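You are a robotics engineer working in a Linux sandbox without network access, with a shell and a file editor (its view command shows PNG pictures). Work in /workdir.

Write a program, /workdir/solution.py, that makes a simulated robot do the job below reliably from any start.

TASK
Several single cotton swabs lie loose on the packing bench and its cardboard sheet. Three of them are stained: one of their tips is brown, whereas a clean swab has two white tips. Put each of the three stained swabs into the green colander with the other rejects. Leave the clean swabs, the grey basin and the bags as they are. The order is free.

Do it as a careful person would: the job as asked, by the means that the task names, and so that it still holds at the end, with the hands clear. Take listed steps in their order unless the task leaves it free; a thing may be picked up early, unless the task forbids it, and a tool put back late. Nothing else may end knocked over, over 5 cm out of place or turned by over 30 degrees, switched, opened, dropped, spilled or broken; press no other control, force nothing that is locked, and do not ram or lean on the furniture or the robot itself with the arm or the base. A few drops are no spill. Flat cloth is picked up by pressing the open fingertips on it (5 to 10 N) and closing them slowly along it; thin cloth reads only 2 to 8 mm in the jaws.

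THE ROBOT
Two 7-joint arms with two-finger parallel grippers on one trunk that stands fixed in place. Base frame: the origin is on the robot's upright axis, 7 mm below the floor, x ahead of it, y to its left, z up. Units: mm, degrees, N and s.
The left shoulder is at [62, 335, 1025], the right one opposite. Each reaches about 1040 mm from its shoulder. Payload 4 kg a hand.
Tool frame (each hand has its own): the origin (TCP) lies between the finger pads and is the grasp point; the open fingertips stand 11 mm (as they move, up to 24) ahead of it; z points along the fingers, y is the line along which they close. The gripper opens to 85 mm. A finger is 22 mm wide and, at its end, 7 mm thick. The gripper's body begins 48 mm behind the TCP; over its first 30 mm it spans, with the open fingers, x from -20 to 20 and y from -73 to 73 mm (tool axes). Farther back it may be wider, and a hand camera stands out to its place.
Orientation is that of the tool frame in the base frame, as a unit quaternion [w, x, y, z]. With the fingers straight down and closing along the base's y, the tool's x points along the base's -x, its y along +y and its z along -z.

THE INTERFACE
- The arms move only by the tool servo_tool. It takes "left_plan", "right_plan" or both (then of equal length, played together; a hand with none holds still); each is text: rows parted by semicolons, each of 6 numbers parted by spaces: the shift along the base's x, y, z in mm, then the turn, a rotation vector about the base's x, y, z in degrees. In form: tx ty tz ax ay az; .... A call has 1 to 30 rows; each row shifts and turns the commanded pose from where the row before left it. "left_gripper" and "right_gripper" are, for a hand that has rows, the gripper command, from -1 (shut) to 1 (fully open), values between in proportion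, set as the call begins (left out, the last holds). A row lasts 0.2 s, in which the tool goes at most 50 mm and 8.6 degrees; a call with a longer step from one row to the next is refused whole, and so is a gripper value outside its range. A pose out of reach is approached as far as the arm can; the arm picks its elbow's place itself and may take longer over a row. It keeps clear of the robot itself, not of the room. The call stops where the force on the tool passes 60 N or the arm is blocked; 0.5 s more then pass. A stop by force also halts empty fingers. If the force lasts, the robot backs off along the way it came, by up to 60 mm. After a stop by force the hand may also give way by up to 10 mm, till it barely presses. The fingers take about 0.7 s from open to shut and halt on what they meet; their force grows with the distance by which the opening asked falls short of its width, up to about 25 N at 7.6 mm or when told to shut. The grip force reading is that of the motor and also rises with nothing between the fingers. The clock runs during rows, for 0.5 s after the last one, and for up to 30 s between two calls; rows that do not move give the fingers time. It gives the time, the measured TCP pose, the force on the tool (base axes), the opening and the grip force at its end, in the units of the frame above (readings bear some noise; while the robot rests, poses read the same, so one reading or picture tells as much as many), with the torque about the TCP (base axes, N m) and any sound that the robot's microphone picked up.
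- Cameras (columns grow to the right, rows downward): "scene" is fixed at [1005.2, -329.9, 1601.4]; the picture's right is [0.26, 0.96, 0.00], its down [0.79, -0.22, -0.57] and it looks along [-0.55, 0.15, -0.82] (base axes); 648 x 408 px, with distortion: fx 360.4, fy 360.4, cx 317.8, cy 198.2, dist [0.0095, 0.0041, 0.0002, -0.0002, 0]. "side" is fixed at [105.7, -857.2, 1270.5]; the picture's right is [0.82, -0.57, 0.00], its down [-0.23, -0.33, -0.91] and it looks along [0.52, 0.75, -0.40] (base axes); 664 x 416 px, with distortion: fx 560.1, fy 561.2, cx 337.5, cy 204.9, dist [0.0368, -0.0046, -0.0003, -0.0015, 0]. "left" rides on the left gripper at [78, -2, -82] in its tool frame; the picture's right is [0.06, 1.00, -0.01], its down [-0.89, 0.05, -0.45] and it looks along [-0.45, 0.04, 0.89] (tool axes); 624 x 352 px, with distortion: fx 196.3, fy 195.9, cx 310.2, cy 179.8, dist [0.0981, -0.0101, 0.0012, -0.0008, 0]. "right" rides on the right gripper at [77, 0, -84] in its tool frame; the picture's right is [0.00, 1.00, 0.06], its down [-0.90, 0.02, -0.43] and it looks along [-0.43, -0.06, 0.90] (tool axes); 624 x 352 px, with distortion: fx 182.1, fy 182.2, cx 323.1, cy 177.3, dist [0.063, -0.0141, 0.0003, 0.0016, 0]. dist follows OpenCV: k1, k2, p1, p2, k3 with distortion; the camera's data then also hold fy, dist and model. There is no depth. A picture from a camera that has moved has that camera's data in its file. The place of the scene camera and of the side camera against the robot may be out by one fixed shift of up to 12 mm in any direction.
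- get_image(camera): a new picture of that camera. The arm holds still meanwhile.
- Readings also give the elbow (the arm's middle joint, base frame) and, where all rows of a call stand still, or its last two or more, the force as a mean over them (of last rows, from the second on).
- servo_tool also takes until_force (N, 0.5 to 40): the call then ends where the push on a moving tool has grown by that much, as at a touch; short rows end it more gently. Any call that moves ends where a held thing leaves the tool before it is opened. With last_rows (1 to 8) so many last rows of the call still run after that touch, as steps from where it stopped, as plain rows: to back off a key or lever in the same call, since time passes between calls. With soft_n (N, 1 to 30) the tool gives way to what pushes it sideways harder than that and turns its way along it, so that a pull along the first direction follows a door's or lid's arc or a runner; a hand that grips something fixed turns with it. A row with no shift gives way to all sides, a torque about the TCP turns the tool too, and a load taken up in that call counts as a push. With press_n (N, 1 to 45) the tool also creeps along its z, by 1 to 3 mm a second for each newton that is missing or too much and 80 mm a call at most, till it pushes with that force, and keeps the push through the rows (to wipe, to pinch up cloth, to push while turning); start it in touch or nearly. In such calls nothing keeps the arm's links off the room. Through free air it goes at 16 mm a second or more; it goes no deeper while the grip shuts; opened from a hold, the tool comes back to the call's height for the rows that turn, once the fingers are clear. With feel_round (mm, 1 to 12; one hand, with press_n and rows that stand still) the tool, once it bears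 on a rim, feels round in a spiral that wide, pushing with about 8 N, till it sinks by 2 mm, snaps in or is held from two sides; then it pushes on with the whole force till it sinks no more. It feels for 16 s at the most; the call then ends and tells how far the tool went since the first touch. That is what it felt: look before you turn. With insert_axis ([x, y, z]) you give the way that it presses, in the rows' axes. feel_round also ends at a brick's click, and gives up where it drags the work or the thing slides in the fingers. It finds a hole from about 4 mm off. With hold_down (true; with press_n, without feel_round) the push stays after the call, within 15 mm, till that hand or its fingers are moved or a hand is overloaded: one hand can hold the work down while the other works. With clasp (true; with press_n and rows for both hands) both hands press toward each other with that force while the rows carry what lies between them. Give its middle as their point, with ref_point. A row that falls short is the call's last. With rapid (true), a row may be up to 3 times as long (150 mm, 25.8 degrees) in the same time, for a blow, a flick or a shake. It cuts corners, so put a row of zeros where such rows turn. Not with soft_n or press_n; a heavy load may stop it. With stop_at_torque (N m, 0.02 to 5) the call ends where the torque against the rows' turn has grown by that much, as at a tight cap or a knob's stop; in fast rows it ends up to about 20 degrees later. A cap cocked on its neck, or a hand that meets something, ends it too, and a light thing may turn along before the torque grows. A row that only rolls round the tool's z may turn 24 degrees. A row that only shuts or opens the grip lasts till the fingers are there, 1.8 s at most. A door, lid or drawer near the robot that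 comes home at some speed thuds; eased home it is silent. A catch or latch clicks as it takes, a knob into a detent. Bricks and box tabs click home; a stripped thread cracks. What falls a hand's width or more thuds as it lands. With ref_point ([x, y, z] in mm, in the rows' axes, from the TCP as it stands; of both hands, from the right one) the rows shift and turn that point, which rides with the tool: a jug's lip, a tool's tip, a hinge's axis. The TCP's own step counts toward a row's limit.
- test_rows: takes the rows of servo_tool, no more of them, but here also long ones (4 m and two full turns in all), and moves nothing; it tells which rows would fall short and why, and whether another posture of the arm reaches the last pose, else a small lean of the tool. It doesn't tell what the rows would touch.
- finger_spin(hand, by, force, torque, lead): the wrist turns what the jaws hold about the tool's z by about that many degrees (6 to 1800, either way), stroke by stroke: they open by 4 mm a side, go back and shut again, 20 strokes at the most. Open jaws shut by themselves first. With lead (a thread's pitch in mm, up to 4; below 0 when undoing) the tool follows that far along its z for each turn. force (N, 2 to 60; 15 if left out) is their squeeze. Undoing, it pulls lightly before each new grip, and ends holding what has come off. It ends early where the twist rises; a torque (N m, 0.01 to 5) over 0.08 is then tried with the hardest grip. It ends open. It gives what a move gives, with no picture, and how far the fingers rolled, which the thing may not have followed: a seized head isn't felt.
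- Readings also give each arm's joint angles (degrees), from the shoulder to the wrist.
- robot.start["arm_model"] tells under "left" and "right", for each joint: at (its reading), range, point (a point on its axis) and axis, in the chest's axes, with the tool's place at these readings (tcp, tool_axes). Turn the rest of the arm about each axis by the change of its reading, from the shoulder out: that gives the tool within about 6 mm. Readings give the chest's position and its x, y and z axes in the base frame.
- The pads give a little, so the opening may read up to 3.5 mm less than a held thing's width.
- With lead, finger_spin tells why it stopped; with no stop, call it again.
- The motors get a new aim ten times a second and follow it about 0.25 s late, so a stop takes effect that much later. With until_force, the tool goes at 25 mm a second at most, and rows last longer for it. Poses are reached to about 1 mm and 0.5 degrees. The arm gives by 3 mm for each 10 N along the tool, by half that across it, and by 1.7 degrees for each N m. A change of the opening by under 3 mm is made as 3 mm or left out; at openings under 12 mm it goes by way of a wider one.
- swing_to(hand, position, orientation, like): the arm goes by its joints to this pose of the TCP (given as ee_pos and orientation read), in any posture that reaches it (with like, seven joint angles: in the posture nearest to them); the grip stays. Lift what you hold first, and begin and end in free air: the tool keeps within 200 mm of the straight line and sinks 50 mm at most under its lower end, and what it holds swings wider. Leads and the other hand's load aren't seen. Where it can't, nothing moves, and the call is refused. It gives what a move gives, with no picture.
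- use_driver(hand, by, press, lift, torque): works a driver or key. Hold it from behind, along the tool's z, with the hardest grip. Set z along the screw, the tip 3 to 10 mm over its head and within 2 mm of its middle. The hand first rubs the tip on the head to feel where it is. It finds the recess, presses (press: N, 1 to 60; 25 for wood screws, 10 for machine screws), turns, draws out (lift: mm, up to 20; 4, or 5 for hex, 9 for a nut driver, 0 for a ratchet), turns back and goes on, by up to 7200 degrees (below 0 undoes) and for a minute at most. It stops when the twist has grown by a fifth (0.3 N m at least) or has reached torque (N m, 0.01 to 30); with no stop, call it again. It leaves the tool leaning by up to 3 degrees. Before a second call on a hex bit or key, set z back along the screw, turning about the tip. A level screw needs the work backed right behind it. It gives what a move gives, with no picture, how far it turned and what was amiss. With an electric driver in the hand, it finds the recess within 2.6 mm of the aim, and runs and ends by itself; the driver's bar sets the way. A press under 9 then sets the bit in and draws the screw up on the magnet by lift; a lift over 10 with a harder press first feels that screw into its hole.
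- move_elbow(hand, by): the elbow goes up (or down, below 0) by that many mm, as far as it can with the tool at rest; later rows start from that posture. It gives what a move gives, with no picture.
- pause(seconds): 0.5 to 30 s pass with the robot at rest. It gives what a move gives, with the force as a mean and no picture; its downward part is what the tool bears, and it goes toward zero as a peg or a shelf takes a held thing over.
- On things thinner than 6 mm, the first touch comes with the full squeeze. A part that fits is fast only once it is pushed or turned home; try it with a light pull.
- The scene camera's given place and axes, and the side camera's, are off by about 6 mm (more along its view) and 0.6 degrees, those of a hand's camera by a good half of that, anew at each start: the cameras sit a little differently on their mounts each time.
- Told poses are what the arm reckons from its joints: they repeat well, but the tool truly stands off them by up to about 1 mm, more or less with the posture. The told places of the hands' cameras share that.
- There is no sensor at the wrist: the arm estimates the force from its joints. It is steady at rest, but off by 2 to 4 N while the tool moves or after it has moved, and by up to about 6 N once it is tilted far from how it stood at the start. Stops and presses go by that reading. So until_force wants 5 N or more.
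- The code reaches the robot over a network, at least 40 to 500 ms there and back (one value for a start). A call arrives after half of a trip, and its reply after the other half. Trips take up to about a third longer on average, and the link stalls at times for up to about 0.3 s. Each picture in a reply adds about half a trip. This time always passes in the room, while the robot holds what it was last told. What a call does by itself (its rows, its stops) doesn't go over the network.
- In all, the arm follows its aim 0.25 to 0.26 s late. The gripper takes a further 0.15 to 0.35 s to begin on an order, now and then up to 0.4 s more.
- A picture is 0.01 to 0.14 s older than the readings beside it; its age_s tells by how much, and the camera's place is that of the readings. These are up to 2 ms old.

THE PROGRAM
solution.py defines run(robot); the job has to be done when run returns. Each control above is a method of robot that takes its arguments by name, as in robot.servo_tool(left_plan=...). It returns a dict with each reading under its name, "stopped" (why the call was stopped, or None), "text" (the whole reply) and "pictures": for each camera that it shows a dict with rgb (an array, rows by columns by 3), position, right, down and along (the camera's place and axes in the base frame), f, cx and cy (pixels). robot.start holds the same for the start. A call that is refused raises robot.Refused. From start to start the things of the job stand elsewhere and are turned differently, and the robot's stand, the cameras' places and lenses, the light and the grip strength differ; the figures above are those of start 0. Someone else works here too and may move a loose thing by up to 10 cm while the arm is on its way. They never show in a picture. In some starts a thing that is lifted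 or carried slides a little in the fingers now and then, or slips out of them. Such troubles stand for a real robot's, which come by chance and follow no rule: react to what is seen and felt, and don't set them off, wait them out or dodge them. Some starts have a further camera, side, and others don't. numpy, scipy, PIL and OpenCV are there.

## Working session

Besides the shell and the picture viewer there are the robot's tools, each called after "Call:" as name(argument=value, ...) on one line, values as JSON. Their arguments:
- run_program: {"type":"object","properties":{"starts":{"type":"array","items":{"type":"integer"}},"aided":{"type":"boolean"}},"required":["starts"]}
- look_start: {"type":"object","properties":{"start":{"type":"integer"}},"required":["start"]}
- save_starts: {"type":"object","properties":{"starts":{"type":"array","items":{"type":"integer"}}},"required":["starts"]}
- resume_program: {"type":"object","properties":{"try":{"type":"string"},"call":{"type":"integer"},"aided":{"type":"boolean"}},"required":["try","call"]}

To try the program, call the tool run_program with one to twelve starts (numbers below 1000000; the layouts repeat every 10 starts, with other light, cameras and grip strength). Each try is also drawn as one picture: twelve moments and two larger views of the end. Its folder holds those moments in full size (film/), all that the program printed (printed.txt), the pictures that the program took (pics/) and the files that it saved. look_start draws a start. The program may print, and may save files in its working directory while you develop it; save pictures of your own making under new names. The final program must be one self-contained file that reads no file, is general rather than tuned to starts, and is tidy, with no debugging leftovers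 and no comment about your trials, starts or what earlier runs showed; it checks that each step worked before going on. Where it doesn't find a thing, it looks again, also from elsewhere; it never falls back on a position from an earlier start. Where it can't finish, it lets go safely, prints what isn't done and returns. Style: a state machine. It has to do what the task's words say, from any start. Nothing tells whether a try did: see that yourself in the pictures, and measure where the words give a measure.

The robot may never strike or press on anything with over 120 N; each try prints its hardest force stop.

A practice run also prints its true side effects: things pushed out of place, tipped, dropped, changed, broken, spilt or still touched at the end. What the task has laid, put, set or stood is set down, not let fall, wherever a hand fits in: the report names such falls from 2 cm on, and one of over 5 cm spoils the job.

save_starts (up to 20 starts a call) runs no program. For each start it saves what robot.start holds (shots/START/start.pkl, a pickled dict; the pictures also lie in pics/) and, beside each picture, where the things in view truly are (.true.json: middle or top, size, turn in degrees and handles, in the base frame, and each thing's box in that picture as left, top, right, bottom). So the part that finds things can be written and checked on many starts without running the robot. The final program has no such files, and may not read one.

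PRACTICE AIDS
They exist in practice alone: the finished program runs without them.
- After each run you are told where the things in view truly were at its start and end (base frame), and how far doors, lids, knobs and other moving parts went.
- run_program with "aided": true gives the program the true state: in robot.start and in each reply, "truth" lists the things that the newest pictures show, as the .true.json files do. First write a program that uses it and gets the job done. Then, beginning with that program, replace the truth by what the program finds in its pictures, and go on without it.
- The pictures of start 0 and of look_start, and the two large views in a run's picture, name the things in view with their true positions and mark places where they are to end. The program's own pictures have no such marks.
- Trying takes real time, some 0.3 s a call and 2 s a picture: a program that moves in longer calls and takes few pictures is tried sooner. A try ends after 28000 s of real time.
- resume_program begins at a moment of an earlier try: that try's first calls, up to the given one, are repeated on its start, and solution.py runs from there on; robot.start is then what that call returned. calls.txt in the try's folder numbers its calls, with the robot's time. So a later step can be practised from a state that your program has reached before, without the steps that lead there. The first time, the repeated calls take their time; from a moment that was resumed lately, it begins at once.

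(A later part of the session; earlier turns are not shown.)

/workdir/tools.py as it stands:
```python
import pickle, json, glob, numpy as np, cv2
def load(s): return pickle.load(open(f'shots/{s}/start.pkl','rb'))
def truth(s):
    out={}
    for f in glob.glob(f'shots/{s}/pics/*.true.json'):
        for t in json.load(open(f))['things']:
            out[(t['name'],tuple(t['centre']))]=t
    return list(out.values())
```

View /workdir/m_scene.png

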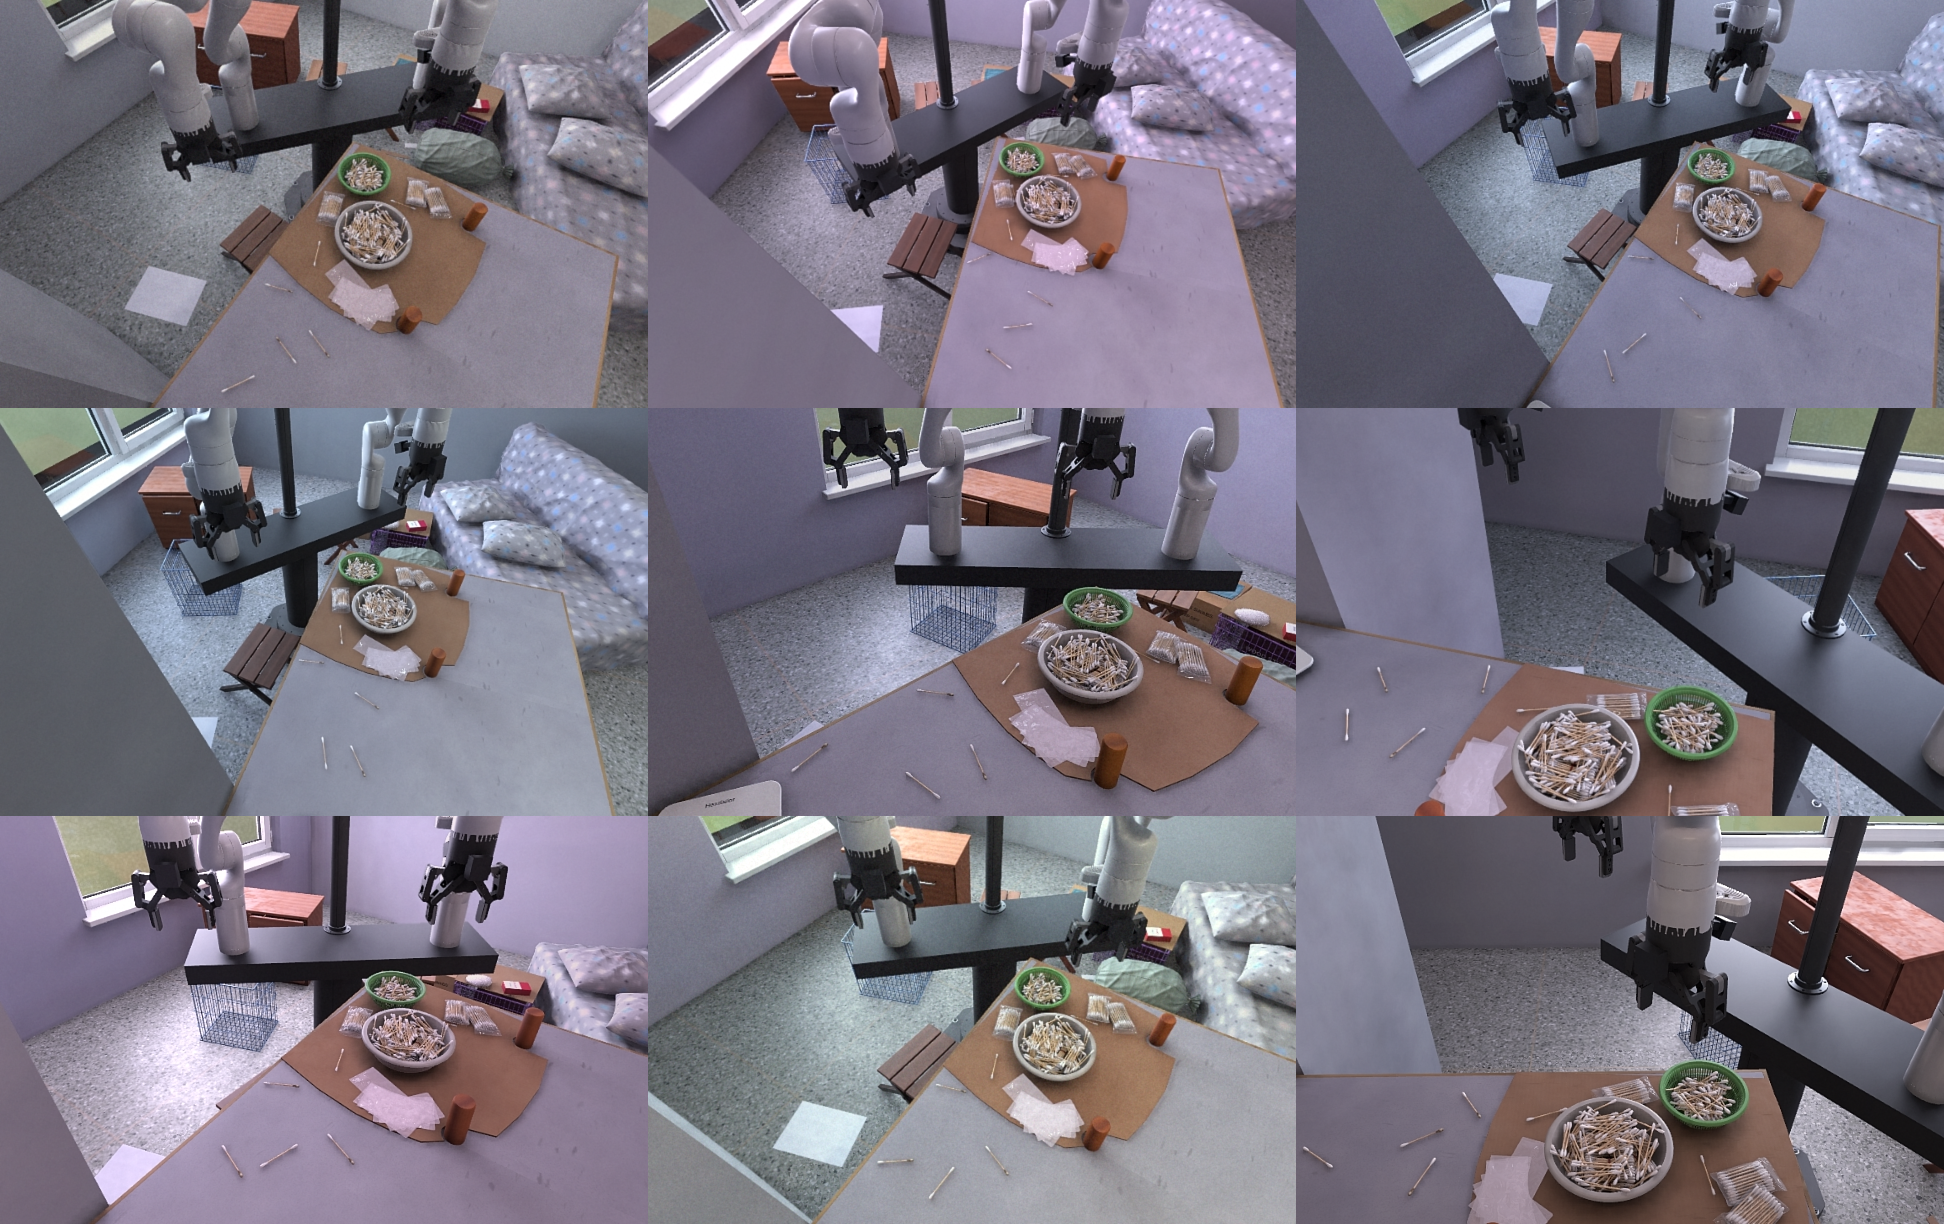

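View /workdir/m_side.png

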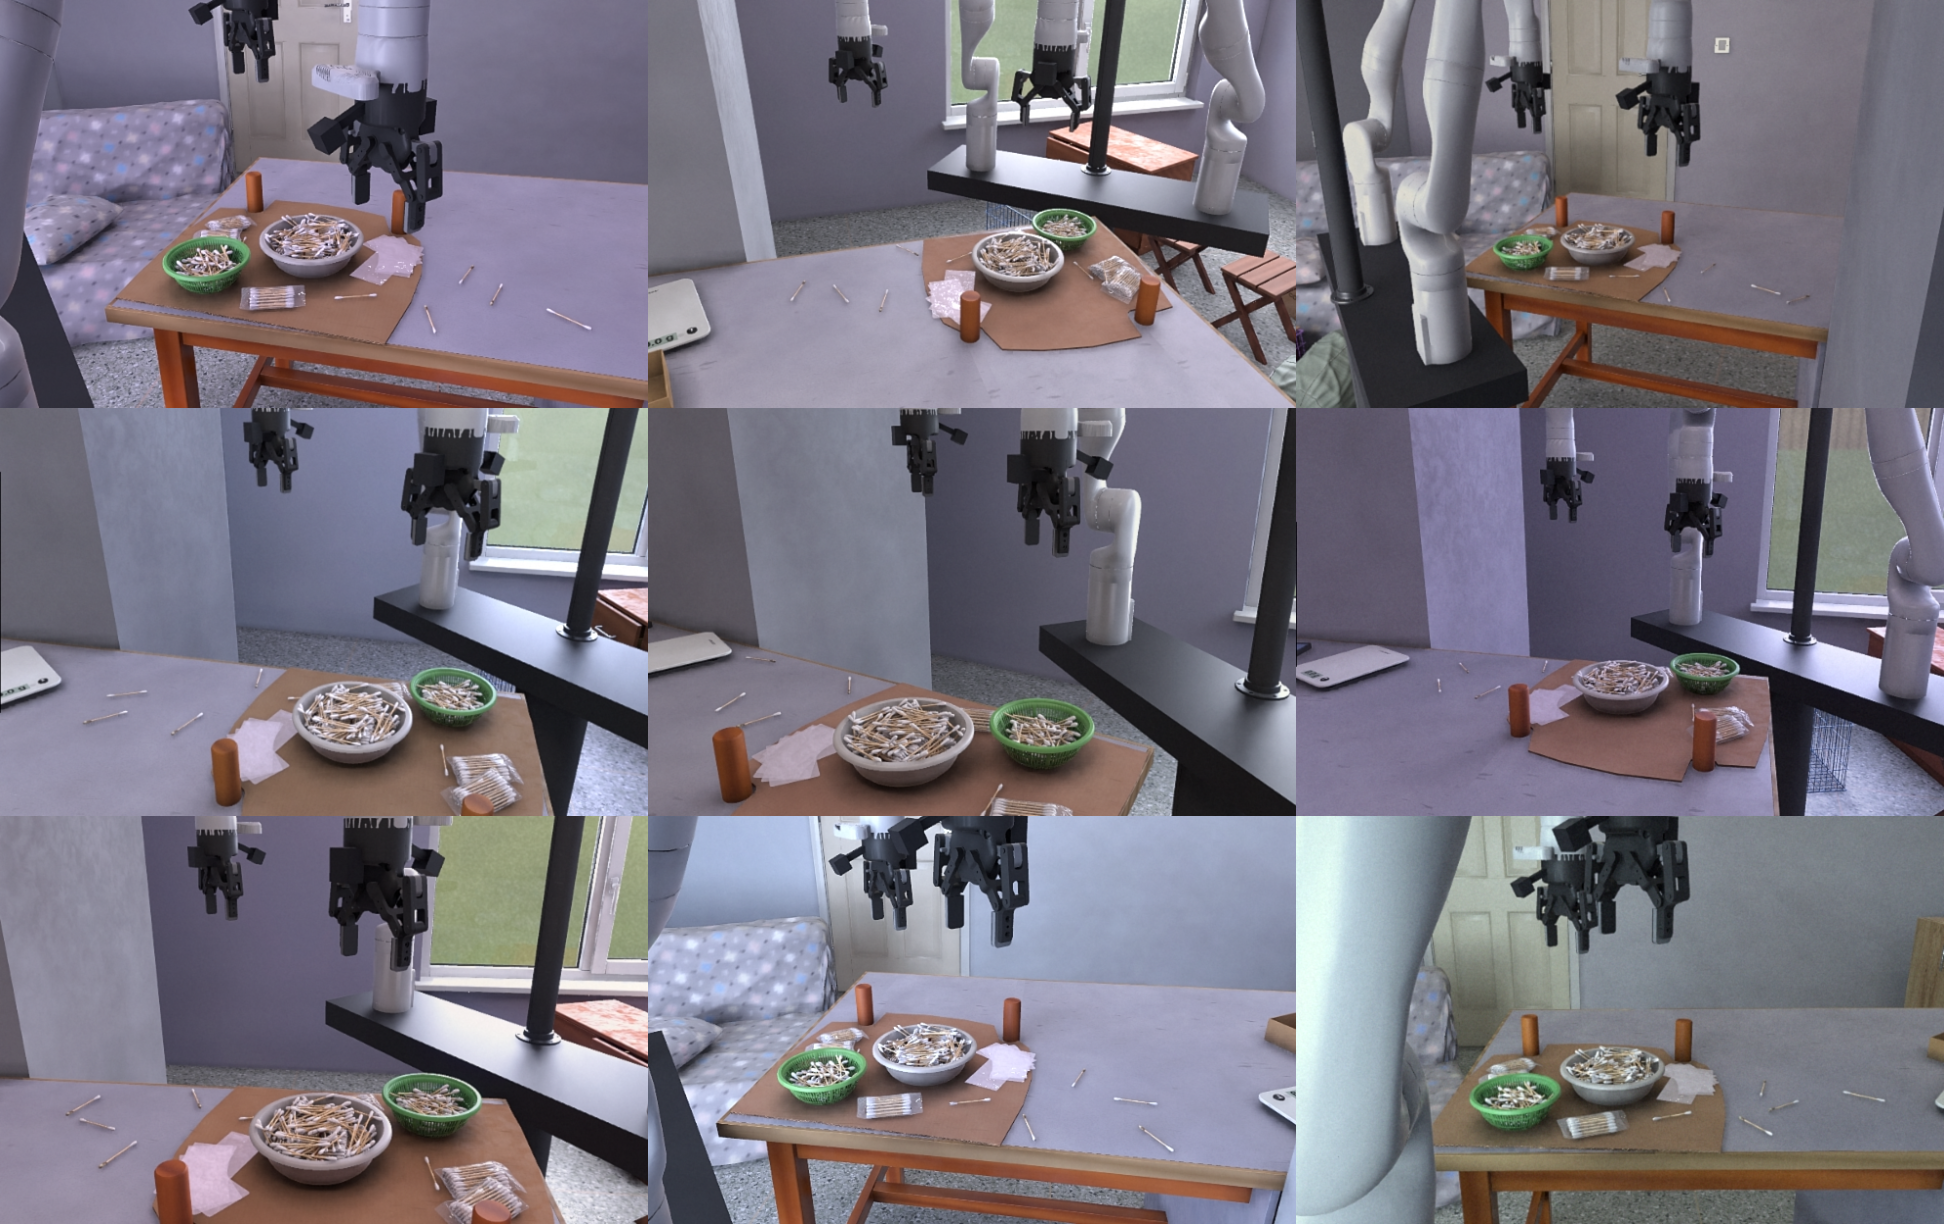

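```bash
cd /workdir && python3 -c "
from tools import *
S=[s for s in range(20) if s%10!=5]
for cam in ['right','left']:
  ims=[load(s)['pictures'][cam]['rgb'] for s in S[:9]]
  m=np.vstack([np.hstack(ims[i:i+3]) for i in (0,3,6)])
  cv2.imwrite(f'm_{cam}.png',m[...,::-1])
"
```

```text
(no output)
```

View /workdir/m_right.png

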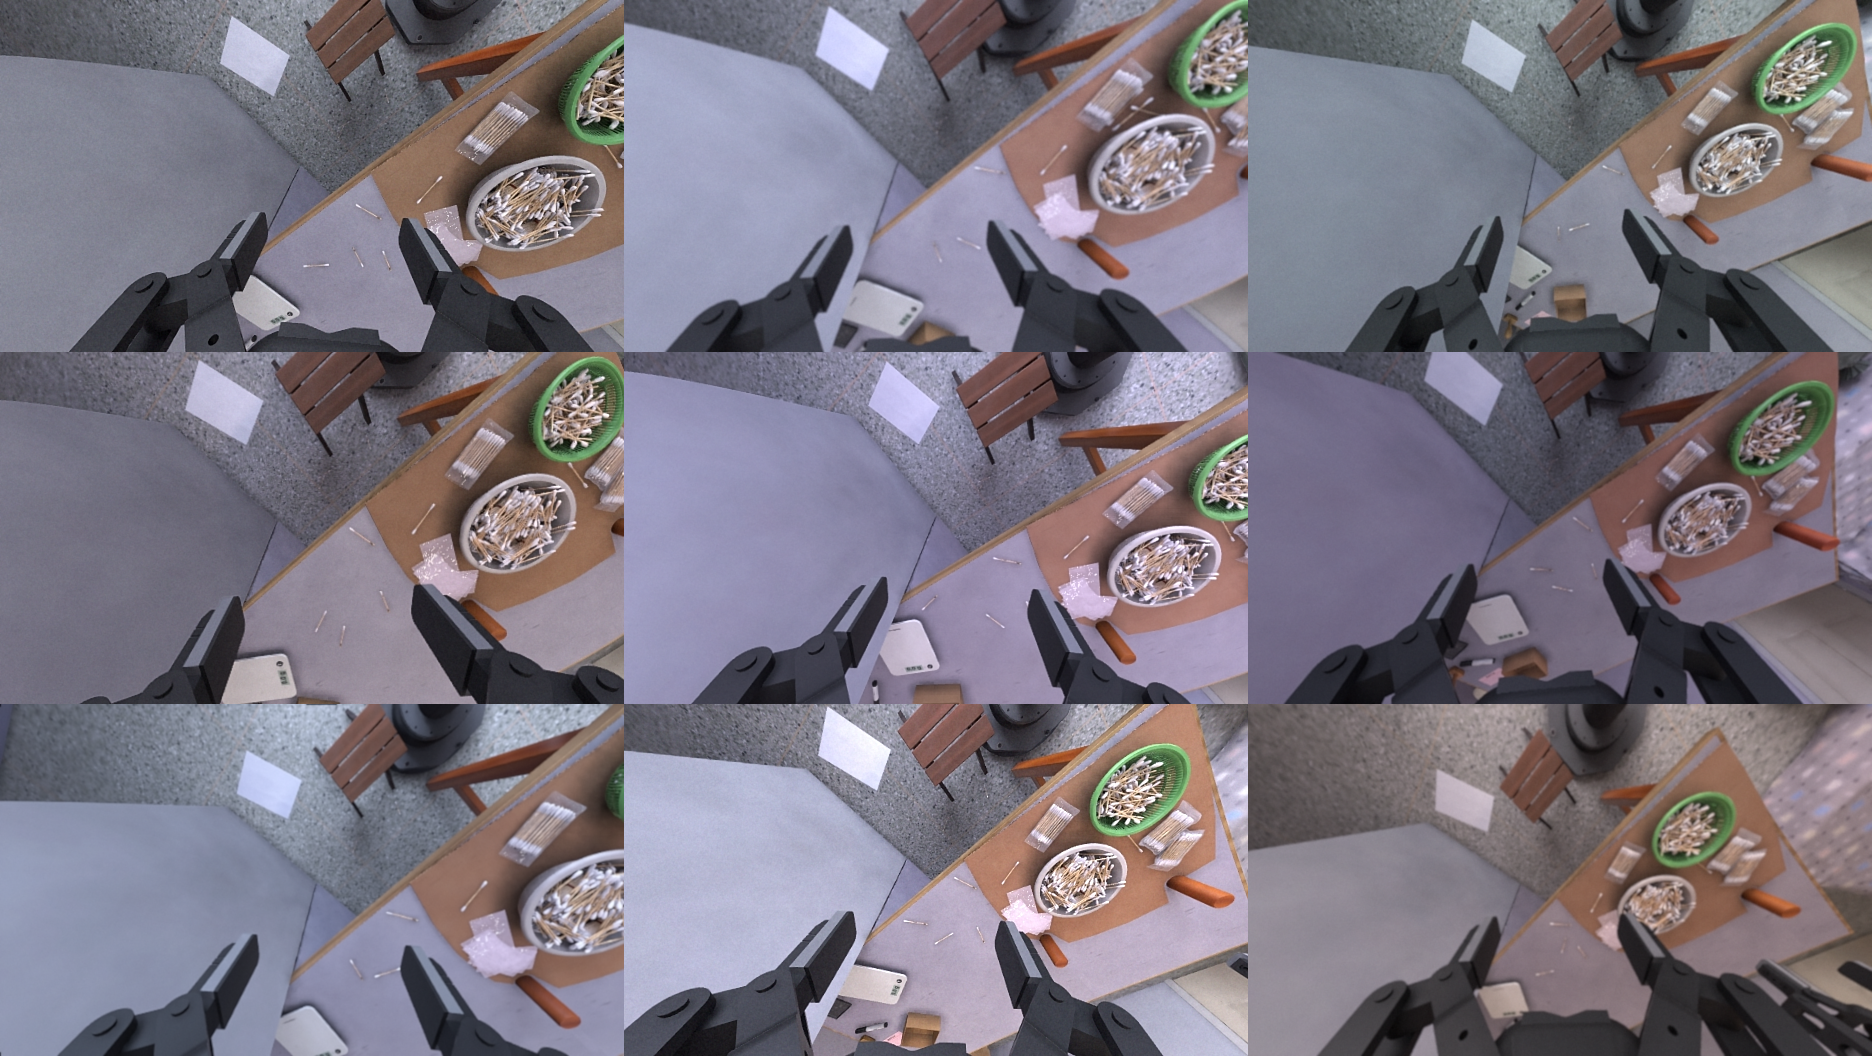

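```bash
cd /workdir && cat >> tools.py <<'E'
def project(p,P):
    P=np.asarray(P,float); d=P-np.asarray(p['position'])
    z=d@np.asarray(p['along']); zz=np.where(z>1,z,np.nan)
    x=d@np.asarray(p['right'])/zz; y=d@np.asarray(p['down'])/zz
    k1,k2,p1,p2,k3=p.get('dist',np.zeros(5)); r2=x*x+y*y
    g=1+k1*r2+k2*r2*r2+k3*r2**3
    g=np.where(r2<4.5,g,np.nan)
    xd=x*g+2*p1*x*y+p2*(r2+2*x*x); yd=y*g+p1*(r2+2*y*y)+2*p2*x*y
    return np.stack([p['f']*xd+p['cx'],p.get('fy',p['f'])*yd+p['cy']],-1)
def ray(p,uv):
    K=np.array([[p['f'],0,p['cx']],[0,p.get('fy',p['f']),p['cy']],[0,0,1]])
    n=cv2.undistortPointsIter(np.asarray(uv,float).reshape(-1,1,2),K,np.asarray(p['dist'],float),None,None,(3,50,1e-9)).reshape(-1,2)
    return n[:,:1]*np.asarray(p['right'])+n[:,1:]*np.asarray(p['down'])+np.asarray(p['along'])
def onz(p,uv,z):
    r=ray(p,uv); o=np.asarray(p['position']); return o+r*((z-o[2])/r[:,2:])
def ortho(p,z,x0=200,x1=1300,y0=-800,y1=500,res=2):
    xs=np.arange(x0,x1,res); ys=np.arange(y0,y1,res)
    X,Y=np.meshgrid(xs,ys,indexing='ij')
    uv=np.nan_to_num(project(p,np.stack([X,Y,np.full(X.shape,z)],-1)),nan=-10).astype(np.float32)
    return cv2.remap(p['rgb'],uv[...,0],uv[...,1],cv2.INTER_CUBIC)
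def grid(im,x0=200,y0=-800,res=2):
    im=im.copy()
    for x in range(x0,x0+int(im.shape[0]*res),100):
        for y in range(y0,y0+int(im.shape[1]*res),100):
            cv2.circle(im,(int((y-y0)/res),int((x-x0)/res)),1,(255,255,0),-1)
        cv2.putText(im,str(x),(0,int((x-x0)/res)+4),0,0.35,(255,255,0))
    for y in range(y0,y0+int(im.shape[1]*res),100):
        cv2.putText(im,str(y),(int((y-y0)/res)-12,10),0,0.35,(255,255,0))
    return im
def tz(s): return [t for t in truth(s) if t['name']=='stained swab'][0]['foot_top_z'][0]
def loadpic(f):
    p=json.load(open(f[:-4]+'.json'))
    for k in ('position','right','down','along','dist'): p[k]=np.array(p[k])
    p['rgb']=cv2.imread(f)[...,::-1].copy(); return p
def montage(ims,n,f):
    ims=list(ims)
    while len(ims)%n: ims.append(np.zeros_like(ims[0]))
    cv2.imwrite(f,np.vstack([np.hstack(ims[i:i+n]) for i in range(0,len(ims),n)])[...,::-1])
E
python3 -c "
from tools import *
ims=[]
for s,c in [(4,'scene'),(14,'scene'),(4,'right'),(4,'side'),(2,'right'),(18,'scene')]:
    ims.append(grid(ortho(load(s)['pictures'][c],tz(s))))
montage(ims,3,'m.png')
"
```

```text
(no output)
```

View /workdir/m.png

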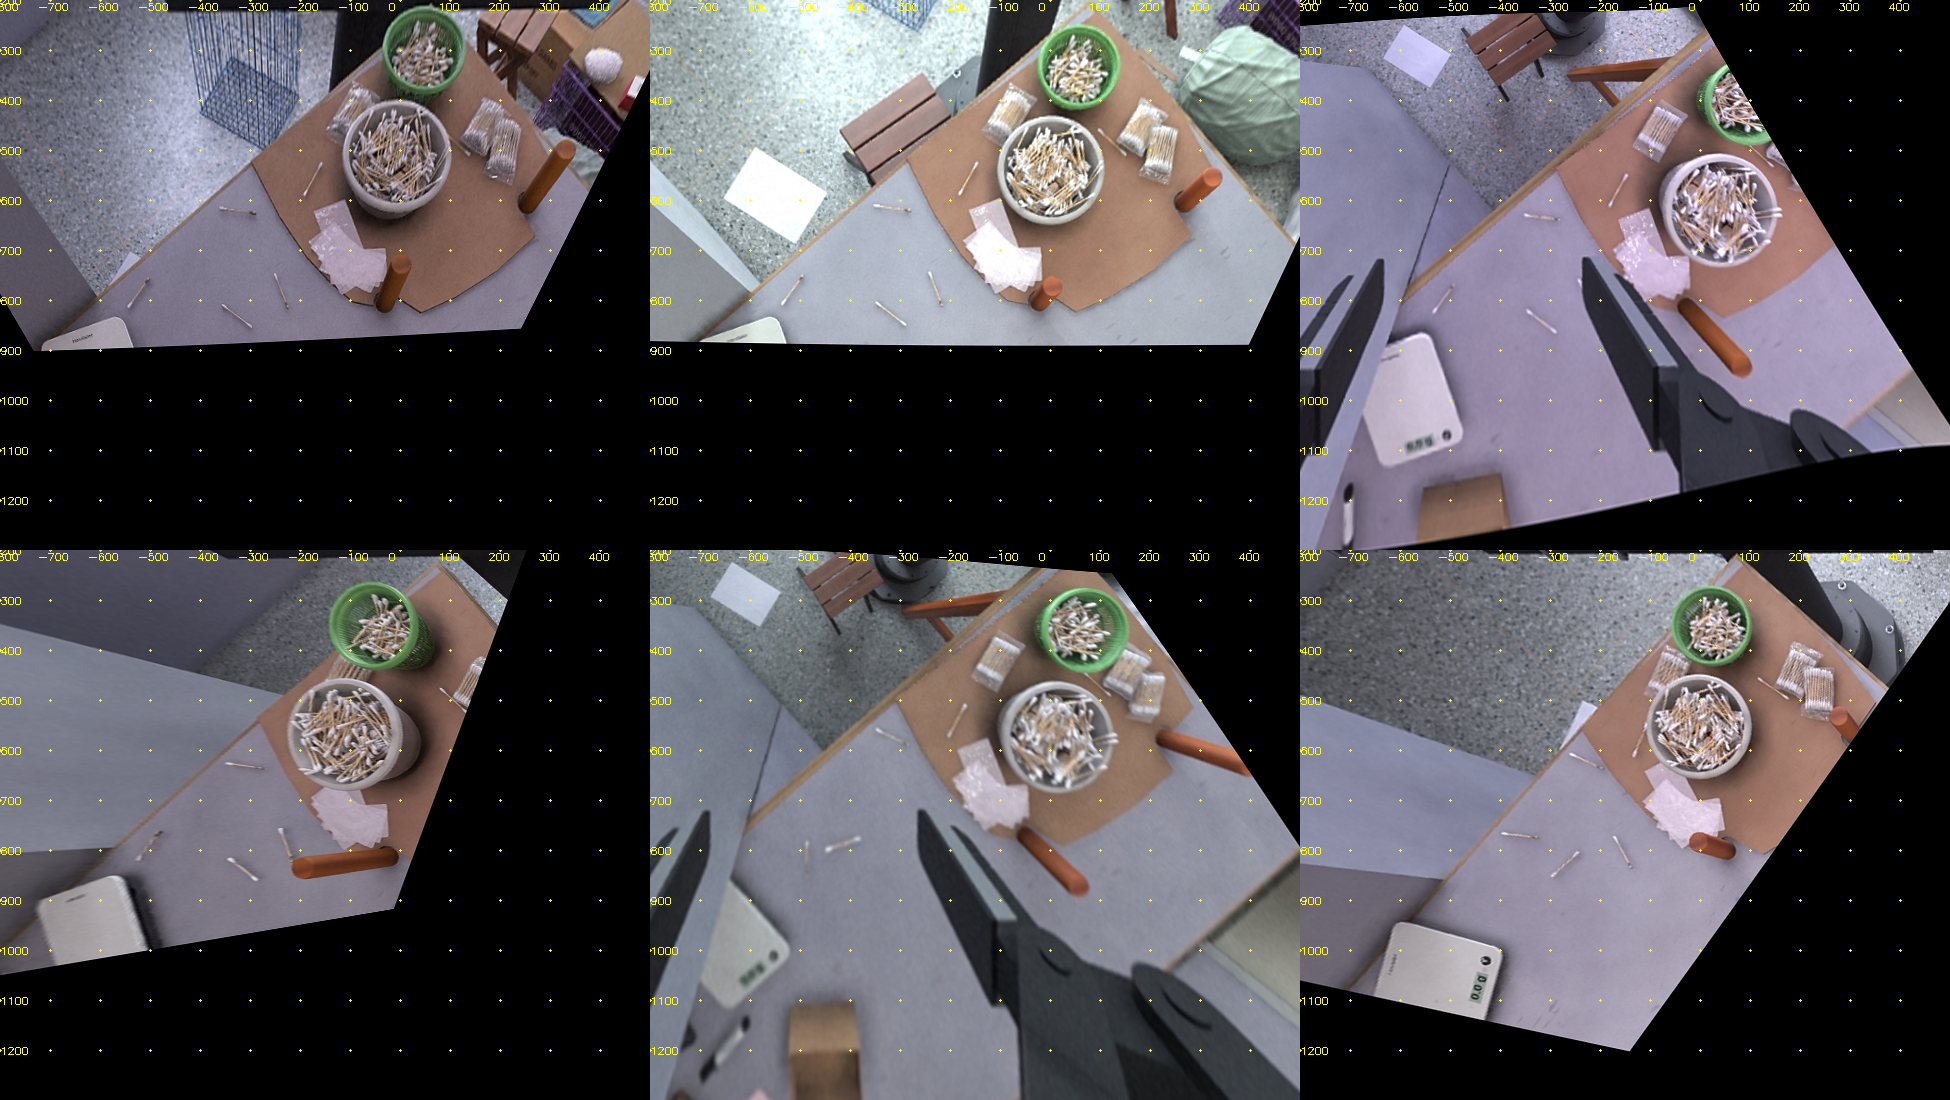

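Call:
save_starts(starts=[20,21,22,23,24,25,26,27,28,29,30,31,32,33,34,35,36,37,38,39])

```text
shots/20: start.pkl, pics/000_scene.true.json, pics/000_right.true.json, pics/000_left.true.json, pics/000_side.true.json
shots/21: start.pkl, pics/000_scene.true.json, pics/000_right.true.json, pics/000_left.true.json, pics/000_side.true.json
shots/22: start.pkl, pics/000_scene.true.json, pics/000_right.true.json, pics/000_left.true.json, pics/000_side.true.json
shots/23: start.pkl, pics/000_scene.true.json, pics/000_right.true.json, pics/000_left.true.json, pics/000_side.true.json
shots/24: start.pkl, pics/000_scene.true.json, pics/000_right.true.json, pics/000_left.true.json, pics/000_side.true.json
start 25: the simulator could not run this start; take another
shots/26: start.pkl, pics/000_scene.true.json, pics/000_right.true.json, pics/000_left.true.json, pics/000_side.true.json
shots/27: start.pkl, pics/000_scene.true.json, pics/000_right.true.json, pics/000_left.true.json, pics/000_side.true.json
shots/28: start.pkl, pics/000_scene.true.json, pics/000_right.true.json, pics/000_left.true.json, pics/000_side.true.json
shots/29: start.pkl, pics/000_scene.true.json, pics/000_right.true.json, pics/000_left.true.json, pics/000_side.true.json
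shots/30: start.pkl, pics/000_scene.true.json, pics/000_right.true.json, pics/000_left.true.json, pics/000_side.true.json
shots/31: start.pkl, pics/000_scene.true.json, pics/000_right.true.json, pics/000_left.true.json, pics/000_side.true.json
shots/32: start.pkl, pics/000_scene.true.json, pics/000_right.true.json, pics/000_left.true.json, pics/000_side.true.json
shots/33: start.pkl, pics/000_scene.true.json, pics/000_right.true.json, pics/000_left.true.json, pics/000_side.true.json
shots/34: start.pkl, pics/000_scene.true.json, pics/000_right.true.json, pics/000_left.true.json, pics/000_side.true.json
start 35: the simulator could not run this start; take another
shots/36: start.pkl, pics/000_scene.true.json, pics/000_right.true.json, pics/000_left.true.json, pics/000_side.true.json
shots/37: start.pkl, pics/000_scene.true.json, pics/000_right.true.json, pics/000_left.true.json, pics/000_side.true.json
shots/38: start.pkl, pics/000_scene.true.json, pics/000_right.true.json, pics/000_left.true.json, pics/000_side.true.json
shots/39: start.pkl, pics/000_scene.true.json, pics/000_right.true.json, pics/000_left.true.json, pics/000_side.true.json
```

```bash
cd /workdir && cat > solution.py <<'E'
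import numpy as np, pickle
from scipy.spatial.transform import Rotation as Rot

def Rq(q): return Rot.from_quat([q[1],q[2],q[3],q[0]])
def tool(yaw,pitch=0,roll=0):
    # yaw: direction of tool x (camera side); pitch>0 leans the hand away from the camera side
    base=Rot.from_matrix(np.array([[1,0,0],[0,-1,0],[0,0,-1.]]))
    return Rot.from_euler('z',yaw,degrees=True)*Rot.from_euler('x',roll,degrees=True)*Rot.from_euler('y',-pitch,degrees=True)*base
class A:
    def __init__(s,robot,h):
        s.r=robot; s.h=h; s.last=robot.start; s.sync()
    def sync(s):
        s.p=np.array(s.last[s.h+'_ee_pos']); s.R=Rq(s.last[s.h+'_orientation'])
    def rows(s,p,R,step=45,turn=8):
        d=np.array(p)-s.p; w=(R*s.R.inv()).as_rotvec(degrees=True)
        n=int(max(1,np.ceil(np.linalg.norm(d)/step),np.ceil(np.linalg.norm(w)/turn)))
        return [np.r_[d,w]/n]*n
    def go(s,p,R=None,step=45,grip=None,still=0,**k):
        R=R or s.R
        rows=s.rows(p,R,step)+[np.zeros(6)]*still
        a={s.h+'_plan':'; '.join(' '.join('%.3f'%v for v in r) for r in rows)}
        if grip is not None: a[s.h+'_gripper']=grip/42.5-1
        s.last=s.r.servo_tool(**a,**k)
        s.p=np.array(p,float); s.R=R
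        L=s.last;h=s.h
        print('go',np.round(p,1),'t',L['time'],L[h+'_ee_pos'],'rot err %.1f'%np.degrees((Rq(L[h+'_orientation'])*R.inv()).magnitude()),L[h+'_ft_force'],L[h+'_width'],L[h+'_grasp_force'],L[h+'_joint angles'],L[h+'_elbow'],L['stopped'],list(L['pictures']))
        if L['stopped']: s.sync(); print(L['text'])
        return L
def run(robot):
    T=robot.start['truth']
    sw=[t for t in T if t['name']=='stained swab']; col=[t for t in T if t['name']=='colander'][0]
    l=A(robot,'left'); r=A(robot,'right')
    L=l.go([450,330,1080]); print(L['text'])
    r.go([520,-330,1000],tool(270))
    r.go([560,-280,1000],tool(0,26))
    print(robot.get_image(camera='right')['text'])
    print(robot.test_rows(right_plan='200 0 -200 0 0 0; 200 0 0 0 0 0; 200 0 0 0 0 0'))
    for t in sorted(sw,key=lambda t:-t['centre'][0]):
        c=np.array(t['centre']); z=t['foot_top_z'][0]; c[2]=z
        yaw=(t['yaw']+90)%180-90
        for pitch in range(0,45,2):
            R=tool(yaw,pitch); tip=np.array([-9. if pitch>3 else 0,0,24.])
            p=c-R.apply(tip)
            if np.linalg.norm(p-R.apply([0,0,310])-[62,-335,1025])<715: break
        print('swab',c,yaw,pitch)
        r.go(p+[0,0,150]-R.apply([0,0,10]),R,grip=26); robot.get_image(camera='right')
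        r.go(p+[0,0,50],R); robot.get_image(camera='right')
        r.go(p+[0,0,12],R,still=2); robot.get_image(camera='right')
        r.go(p+[0,0,-10],R,step=2,until_force=6)
        r.go(r.p,still=2)
        r.go(r.p+[0,0,1],still=2)
        robot.get_image(camera='right')
        r.go(r.p,grip=0)
        r.go(r.p+[0,0,30],step=15); robot.get_image(camera='right')
        r.go(r.p+[0,0,90])
        g=np.array(col['centre']); g[2]=col['foot_top_z'][1]
        R=tool(45,pitch); p=g-R.apply(tip)
        r.go(p+[0,0,60],R); robot.get_image(camera='right')
        r.go(p,R,step=15); robot.get_image(camera='right'); robot.get_image(camera='side')
        r.go(p,R,grip=16)
        r.go(p+[0,0,80],R); robot.get_image(camera='right')
E
```

```text
(no output)
```

Call:
run_program(starts=[3], aided=true)

```text
start 3: the program ran to its end; ended at 89 s after 71 calls; force stops 0; side effects: none; picture: runs/003_start3/film.png
truly, at the start (base frame, mm): stained swab middle [912.0, -358.0, 723.0], turned -10.0 degrees; colander middle [414.0, 19.0, 752.0], turned -50.0 degrees; stained swab middle [804.0, -249.0, 723.0], turned 20.0 degrees; stained swab middle [623.0, -308.0, 723.0], turned 50.0 degrees; cotton swab middle [566.0, 13.0, 777.0], turned -157.0 degrees; cotton swab middle [541.0, -17.0, 780.0], turned -82.0 degrees; cotton swab middle [589.0, 29.0, 769.0], turned -164.0 degrees; cotton swab middle [594.0, 15.0, 772.0], turned 33.0 degrees; cotton swab middle [571.0, -6.0, 773.0], turned -41.0 degrees; cotton swab middle [584.0, 22.0, 768.0], turned -169.0 degrees; cotton swab middle [580.0, 19.0, 768.0], turned -171.0 degrees; cotton swab middle [625.0, 8.0, 779.0], turned -164.0 degrees; cotton swab middle [583.0, 9.0, 770.0], turned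 -157.0 degrees; cotton swab middle [586.0, -13.0, 775.0], turned -16.0 degrees; cotton swab middle [582.0, -19.0, 776.0], turned -12.0 degrees; cotton swab middle [581.0, 25.0, 766.0], turned -167.0 degrees
truly, at the end (base frame, mm): stained swab middle [416.0, 16.0, 768.0], turned 47.0 degrees; colander middle [414.0, 19.0, 752.0], turned -50.0 degrees; stained swab middle [805.0, -251.0, 723.0], turned 20.0 degrees; stained swab middle [624.0, -309.0, 723.0], turned 50.0 degrees; lopsided swab middle [413.0, 40.0, 766.0], turned 74.0 degrees; lopsided swab middle [426.0, 25.0, 764.0], turned 94.0 degrees; lopsided swab middle [423.0, 9.0, 762.0], turned 129.0 degrees; lopsided swab middle [410.0, 2.0, 760.0], turned 72.0 degrees; lopsided swab middle [420.0, 13.0, 761.0], turned -36.0 degrees; lopsided swab middle [403.0, 35.0, 761.0], turned 118.0 degrees; lopsided swab middle [435.0, 39.0, 763.0], turned -13.0 degrees; lopsided swab middle [449.0, 17.0, 763.0], turned 61.0 degrees; one-tipped swab middle [452.0, 20.0, 764.0], turned 73.0 degrees; lopsided swab middle [439.0, 31.0, 762.0], turned 108.0 degrees; one-tipped swab middle [414.0, 42.0, 755.0], turned 17.0 degrees; lopsided swab middle [382.0, 15.0, 759.0], turned -65.0 degrees
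truly, parts that move: packing scale tare button slides from 0 (shut) to 2 (open) mm: -0 at the start, -0 to -0 on the way, -0 at the end
hanged by as much as was asked; the commanded pose now lies on the row's line, as far along as the tool got []
time: 71.2
left_ee_pos: [450.2, 329.8, 1080.2]
left_orientation: [0.0, 0.0, 1.0, 0.001]
left_ft_force: [-1.5, 0.5, 0.4]
left_torque: [-0.04, -0.37, 0.14]
left_width: 85.0
left_grasp_force: 0.0
left_joint angles: [-18.5, 12.4, -23.4, 87.3, 5.0, 81.4, 175.0]
left_elbow: [140.9, 362.9, 1436.0]
right_ee_pos: [623.8, -308.8, 744.7]
right_orientation: [0.001, 0.906, 0.423, -0.001]
right_ft_force: [-0.3, 1.0, 0.7]
right_torque: [-0.22, -0.03, -0.09]
right_width: 26.1
right_grasp_force: 0.5
right_joint angles: [3.9, 53.7, 3.4, 80.6, -3.7, 45.8, 50.7]
right_elbow: [398.8, -311.8, 1274.1]
right joints allow a turn about the tool's z of: [270.0, -170.0]
chest position: [-0.1, 0.1, 1024.8]
chest axes: [[1.0, 0.0, 0.0], [0.0, 1.0, 0.0], [0.0, 0.0, 1.0]]
stopped in row 9 (right hand): the force on the tool changed by as much as was asked; the commanded pose now lies on the row's line, as far along as the tool got
go [ 623.8 -308.8  744.7] t 72.5 [624.0, -308.7, 744.7] rot err 0.0 [-0.2, 1.2, -0.2] 26.1 0.4 [4.0, 53.7, 3.4, 80.7, -3.7, 45.8, 50.7] [398.8, -311.8, 1274.1] None []
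go [ 623.8 -308.8  745.7] t 73.8 [624.1, -308.6, 746.0] rot err 0.0 [0.2, 0.4, -1.2] 26.1 0.1 [4.0, 53.6, 3.4, 80.7, -3.6, 45.9, 50.6] [398.0, -312.0, 1274.1] None []
go [ 623.8 -308.8  745.7] t 75.5 [624.7, -308.4, 747.4] rot err 0.3 [1.0, 0.2, 1.7] 0.0 17.4 [4.0, 53.4, 3.4, 80.6, -3.6, 45.9, 50.6] [398.1, -312.1, 1275.2] None []
go [ 623.8 -308.8  775.7] t 76.6 [623.4, -308.5, 775.6] rot err 0.0 [0.8, -0.4, -0.8] 0.0 18.0 [4.0, 50.7, 3.4, 80.2, -3.3, 49.1, 50.4] [386.1, -313.2, 1290.9] None []
go [ 623.8 -308.8  865.7] t 78.8 [623.0, -307.7, 864.8] rot err 0.3 [1.3, -0.1, 0.9] 0.0 18.0 [3.7, 43.5, 3.1, 76.1, -2.6, 60.5, 49.9] [349.9, -316.0, 1329.8] None []
go [414.  19. 863.] t 82.0 [414.7, 18.2, 862.5] rot err 0.3 [-0.4, -0.6, -0.5] 0.0 17.6 [46.9, 36.0, 4.2, 92.0, -3.4, 52.0, 3.6] [232.8, -153.0, 1365.0] None []
go [414.  19. 803.] t 84.6 [414.1, 19.4, 802.9] rot err 0.3 [1.5, -0.3, -0.7] 0.0 18.1 [46.6, 41.5, 3.6, 94.9, -3.7, 43.5, 3.8] [256.1, -131.0, 1340.1] None []
go [414.  19. 803.] t 86.5 [414.2, 19.3, 802.8] rot err 0.3 [1.5, -0.7, -0.7] 16.0 0.0 [46.6, 41.5, 3.6, 94.9, -3.7, 43.5, 3.8] [256.1, -131.0, 1340.1] None []
go [414.  19. 883.] t 88.3 [413.7, 19.3, 882.0] rot err 0.3 [1.0, -0.3, 0.3] 16.0 0.0 [46.7, 34.4, 3.7, 90.5, -2.7, 54.9, 3.0] [227.1, -159.9, 1371.9] None []
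```

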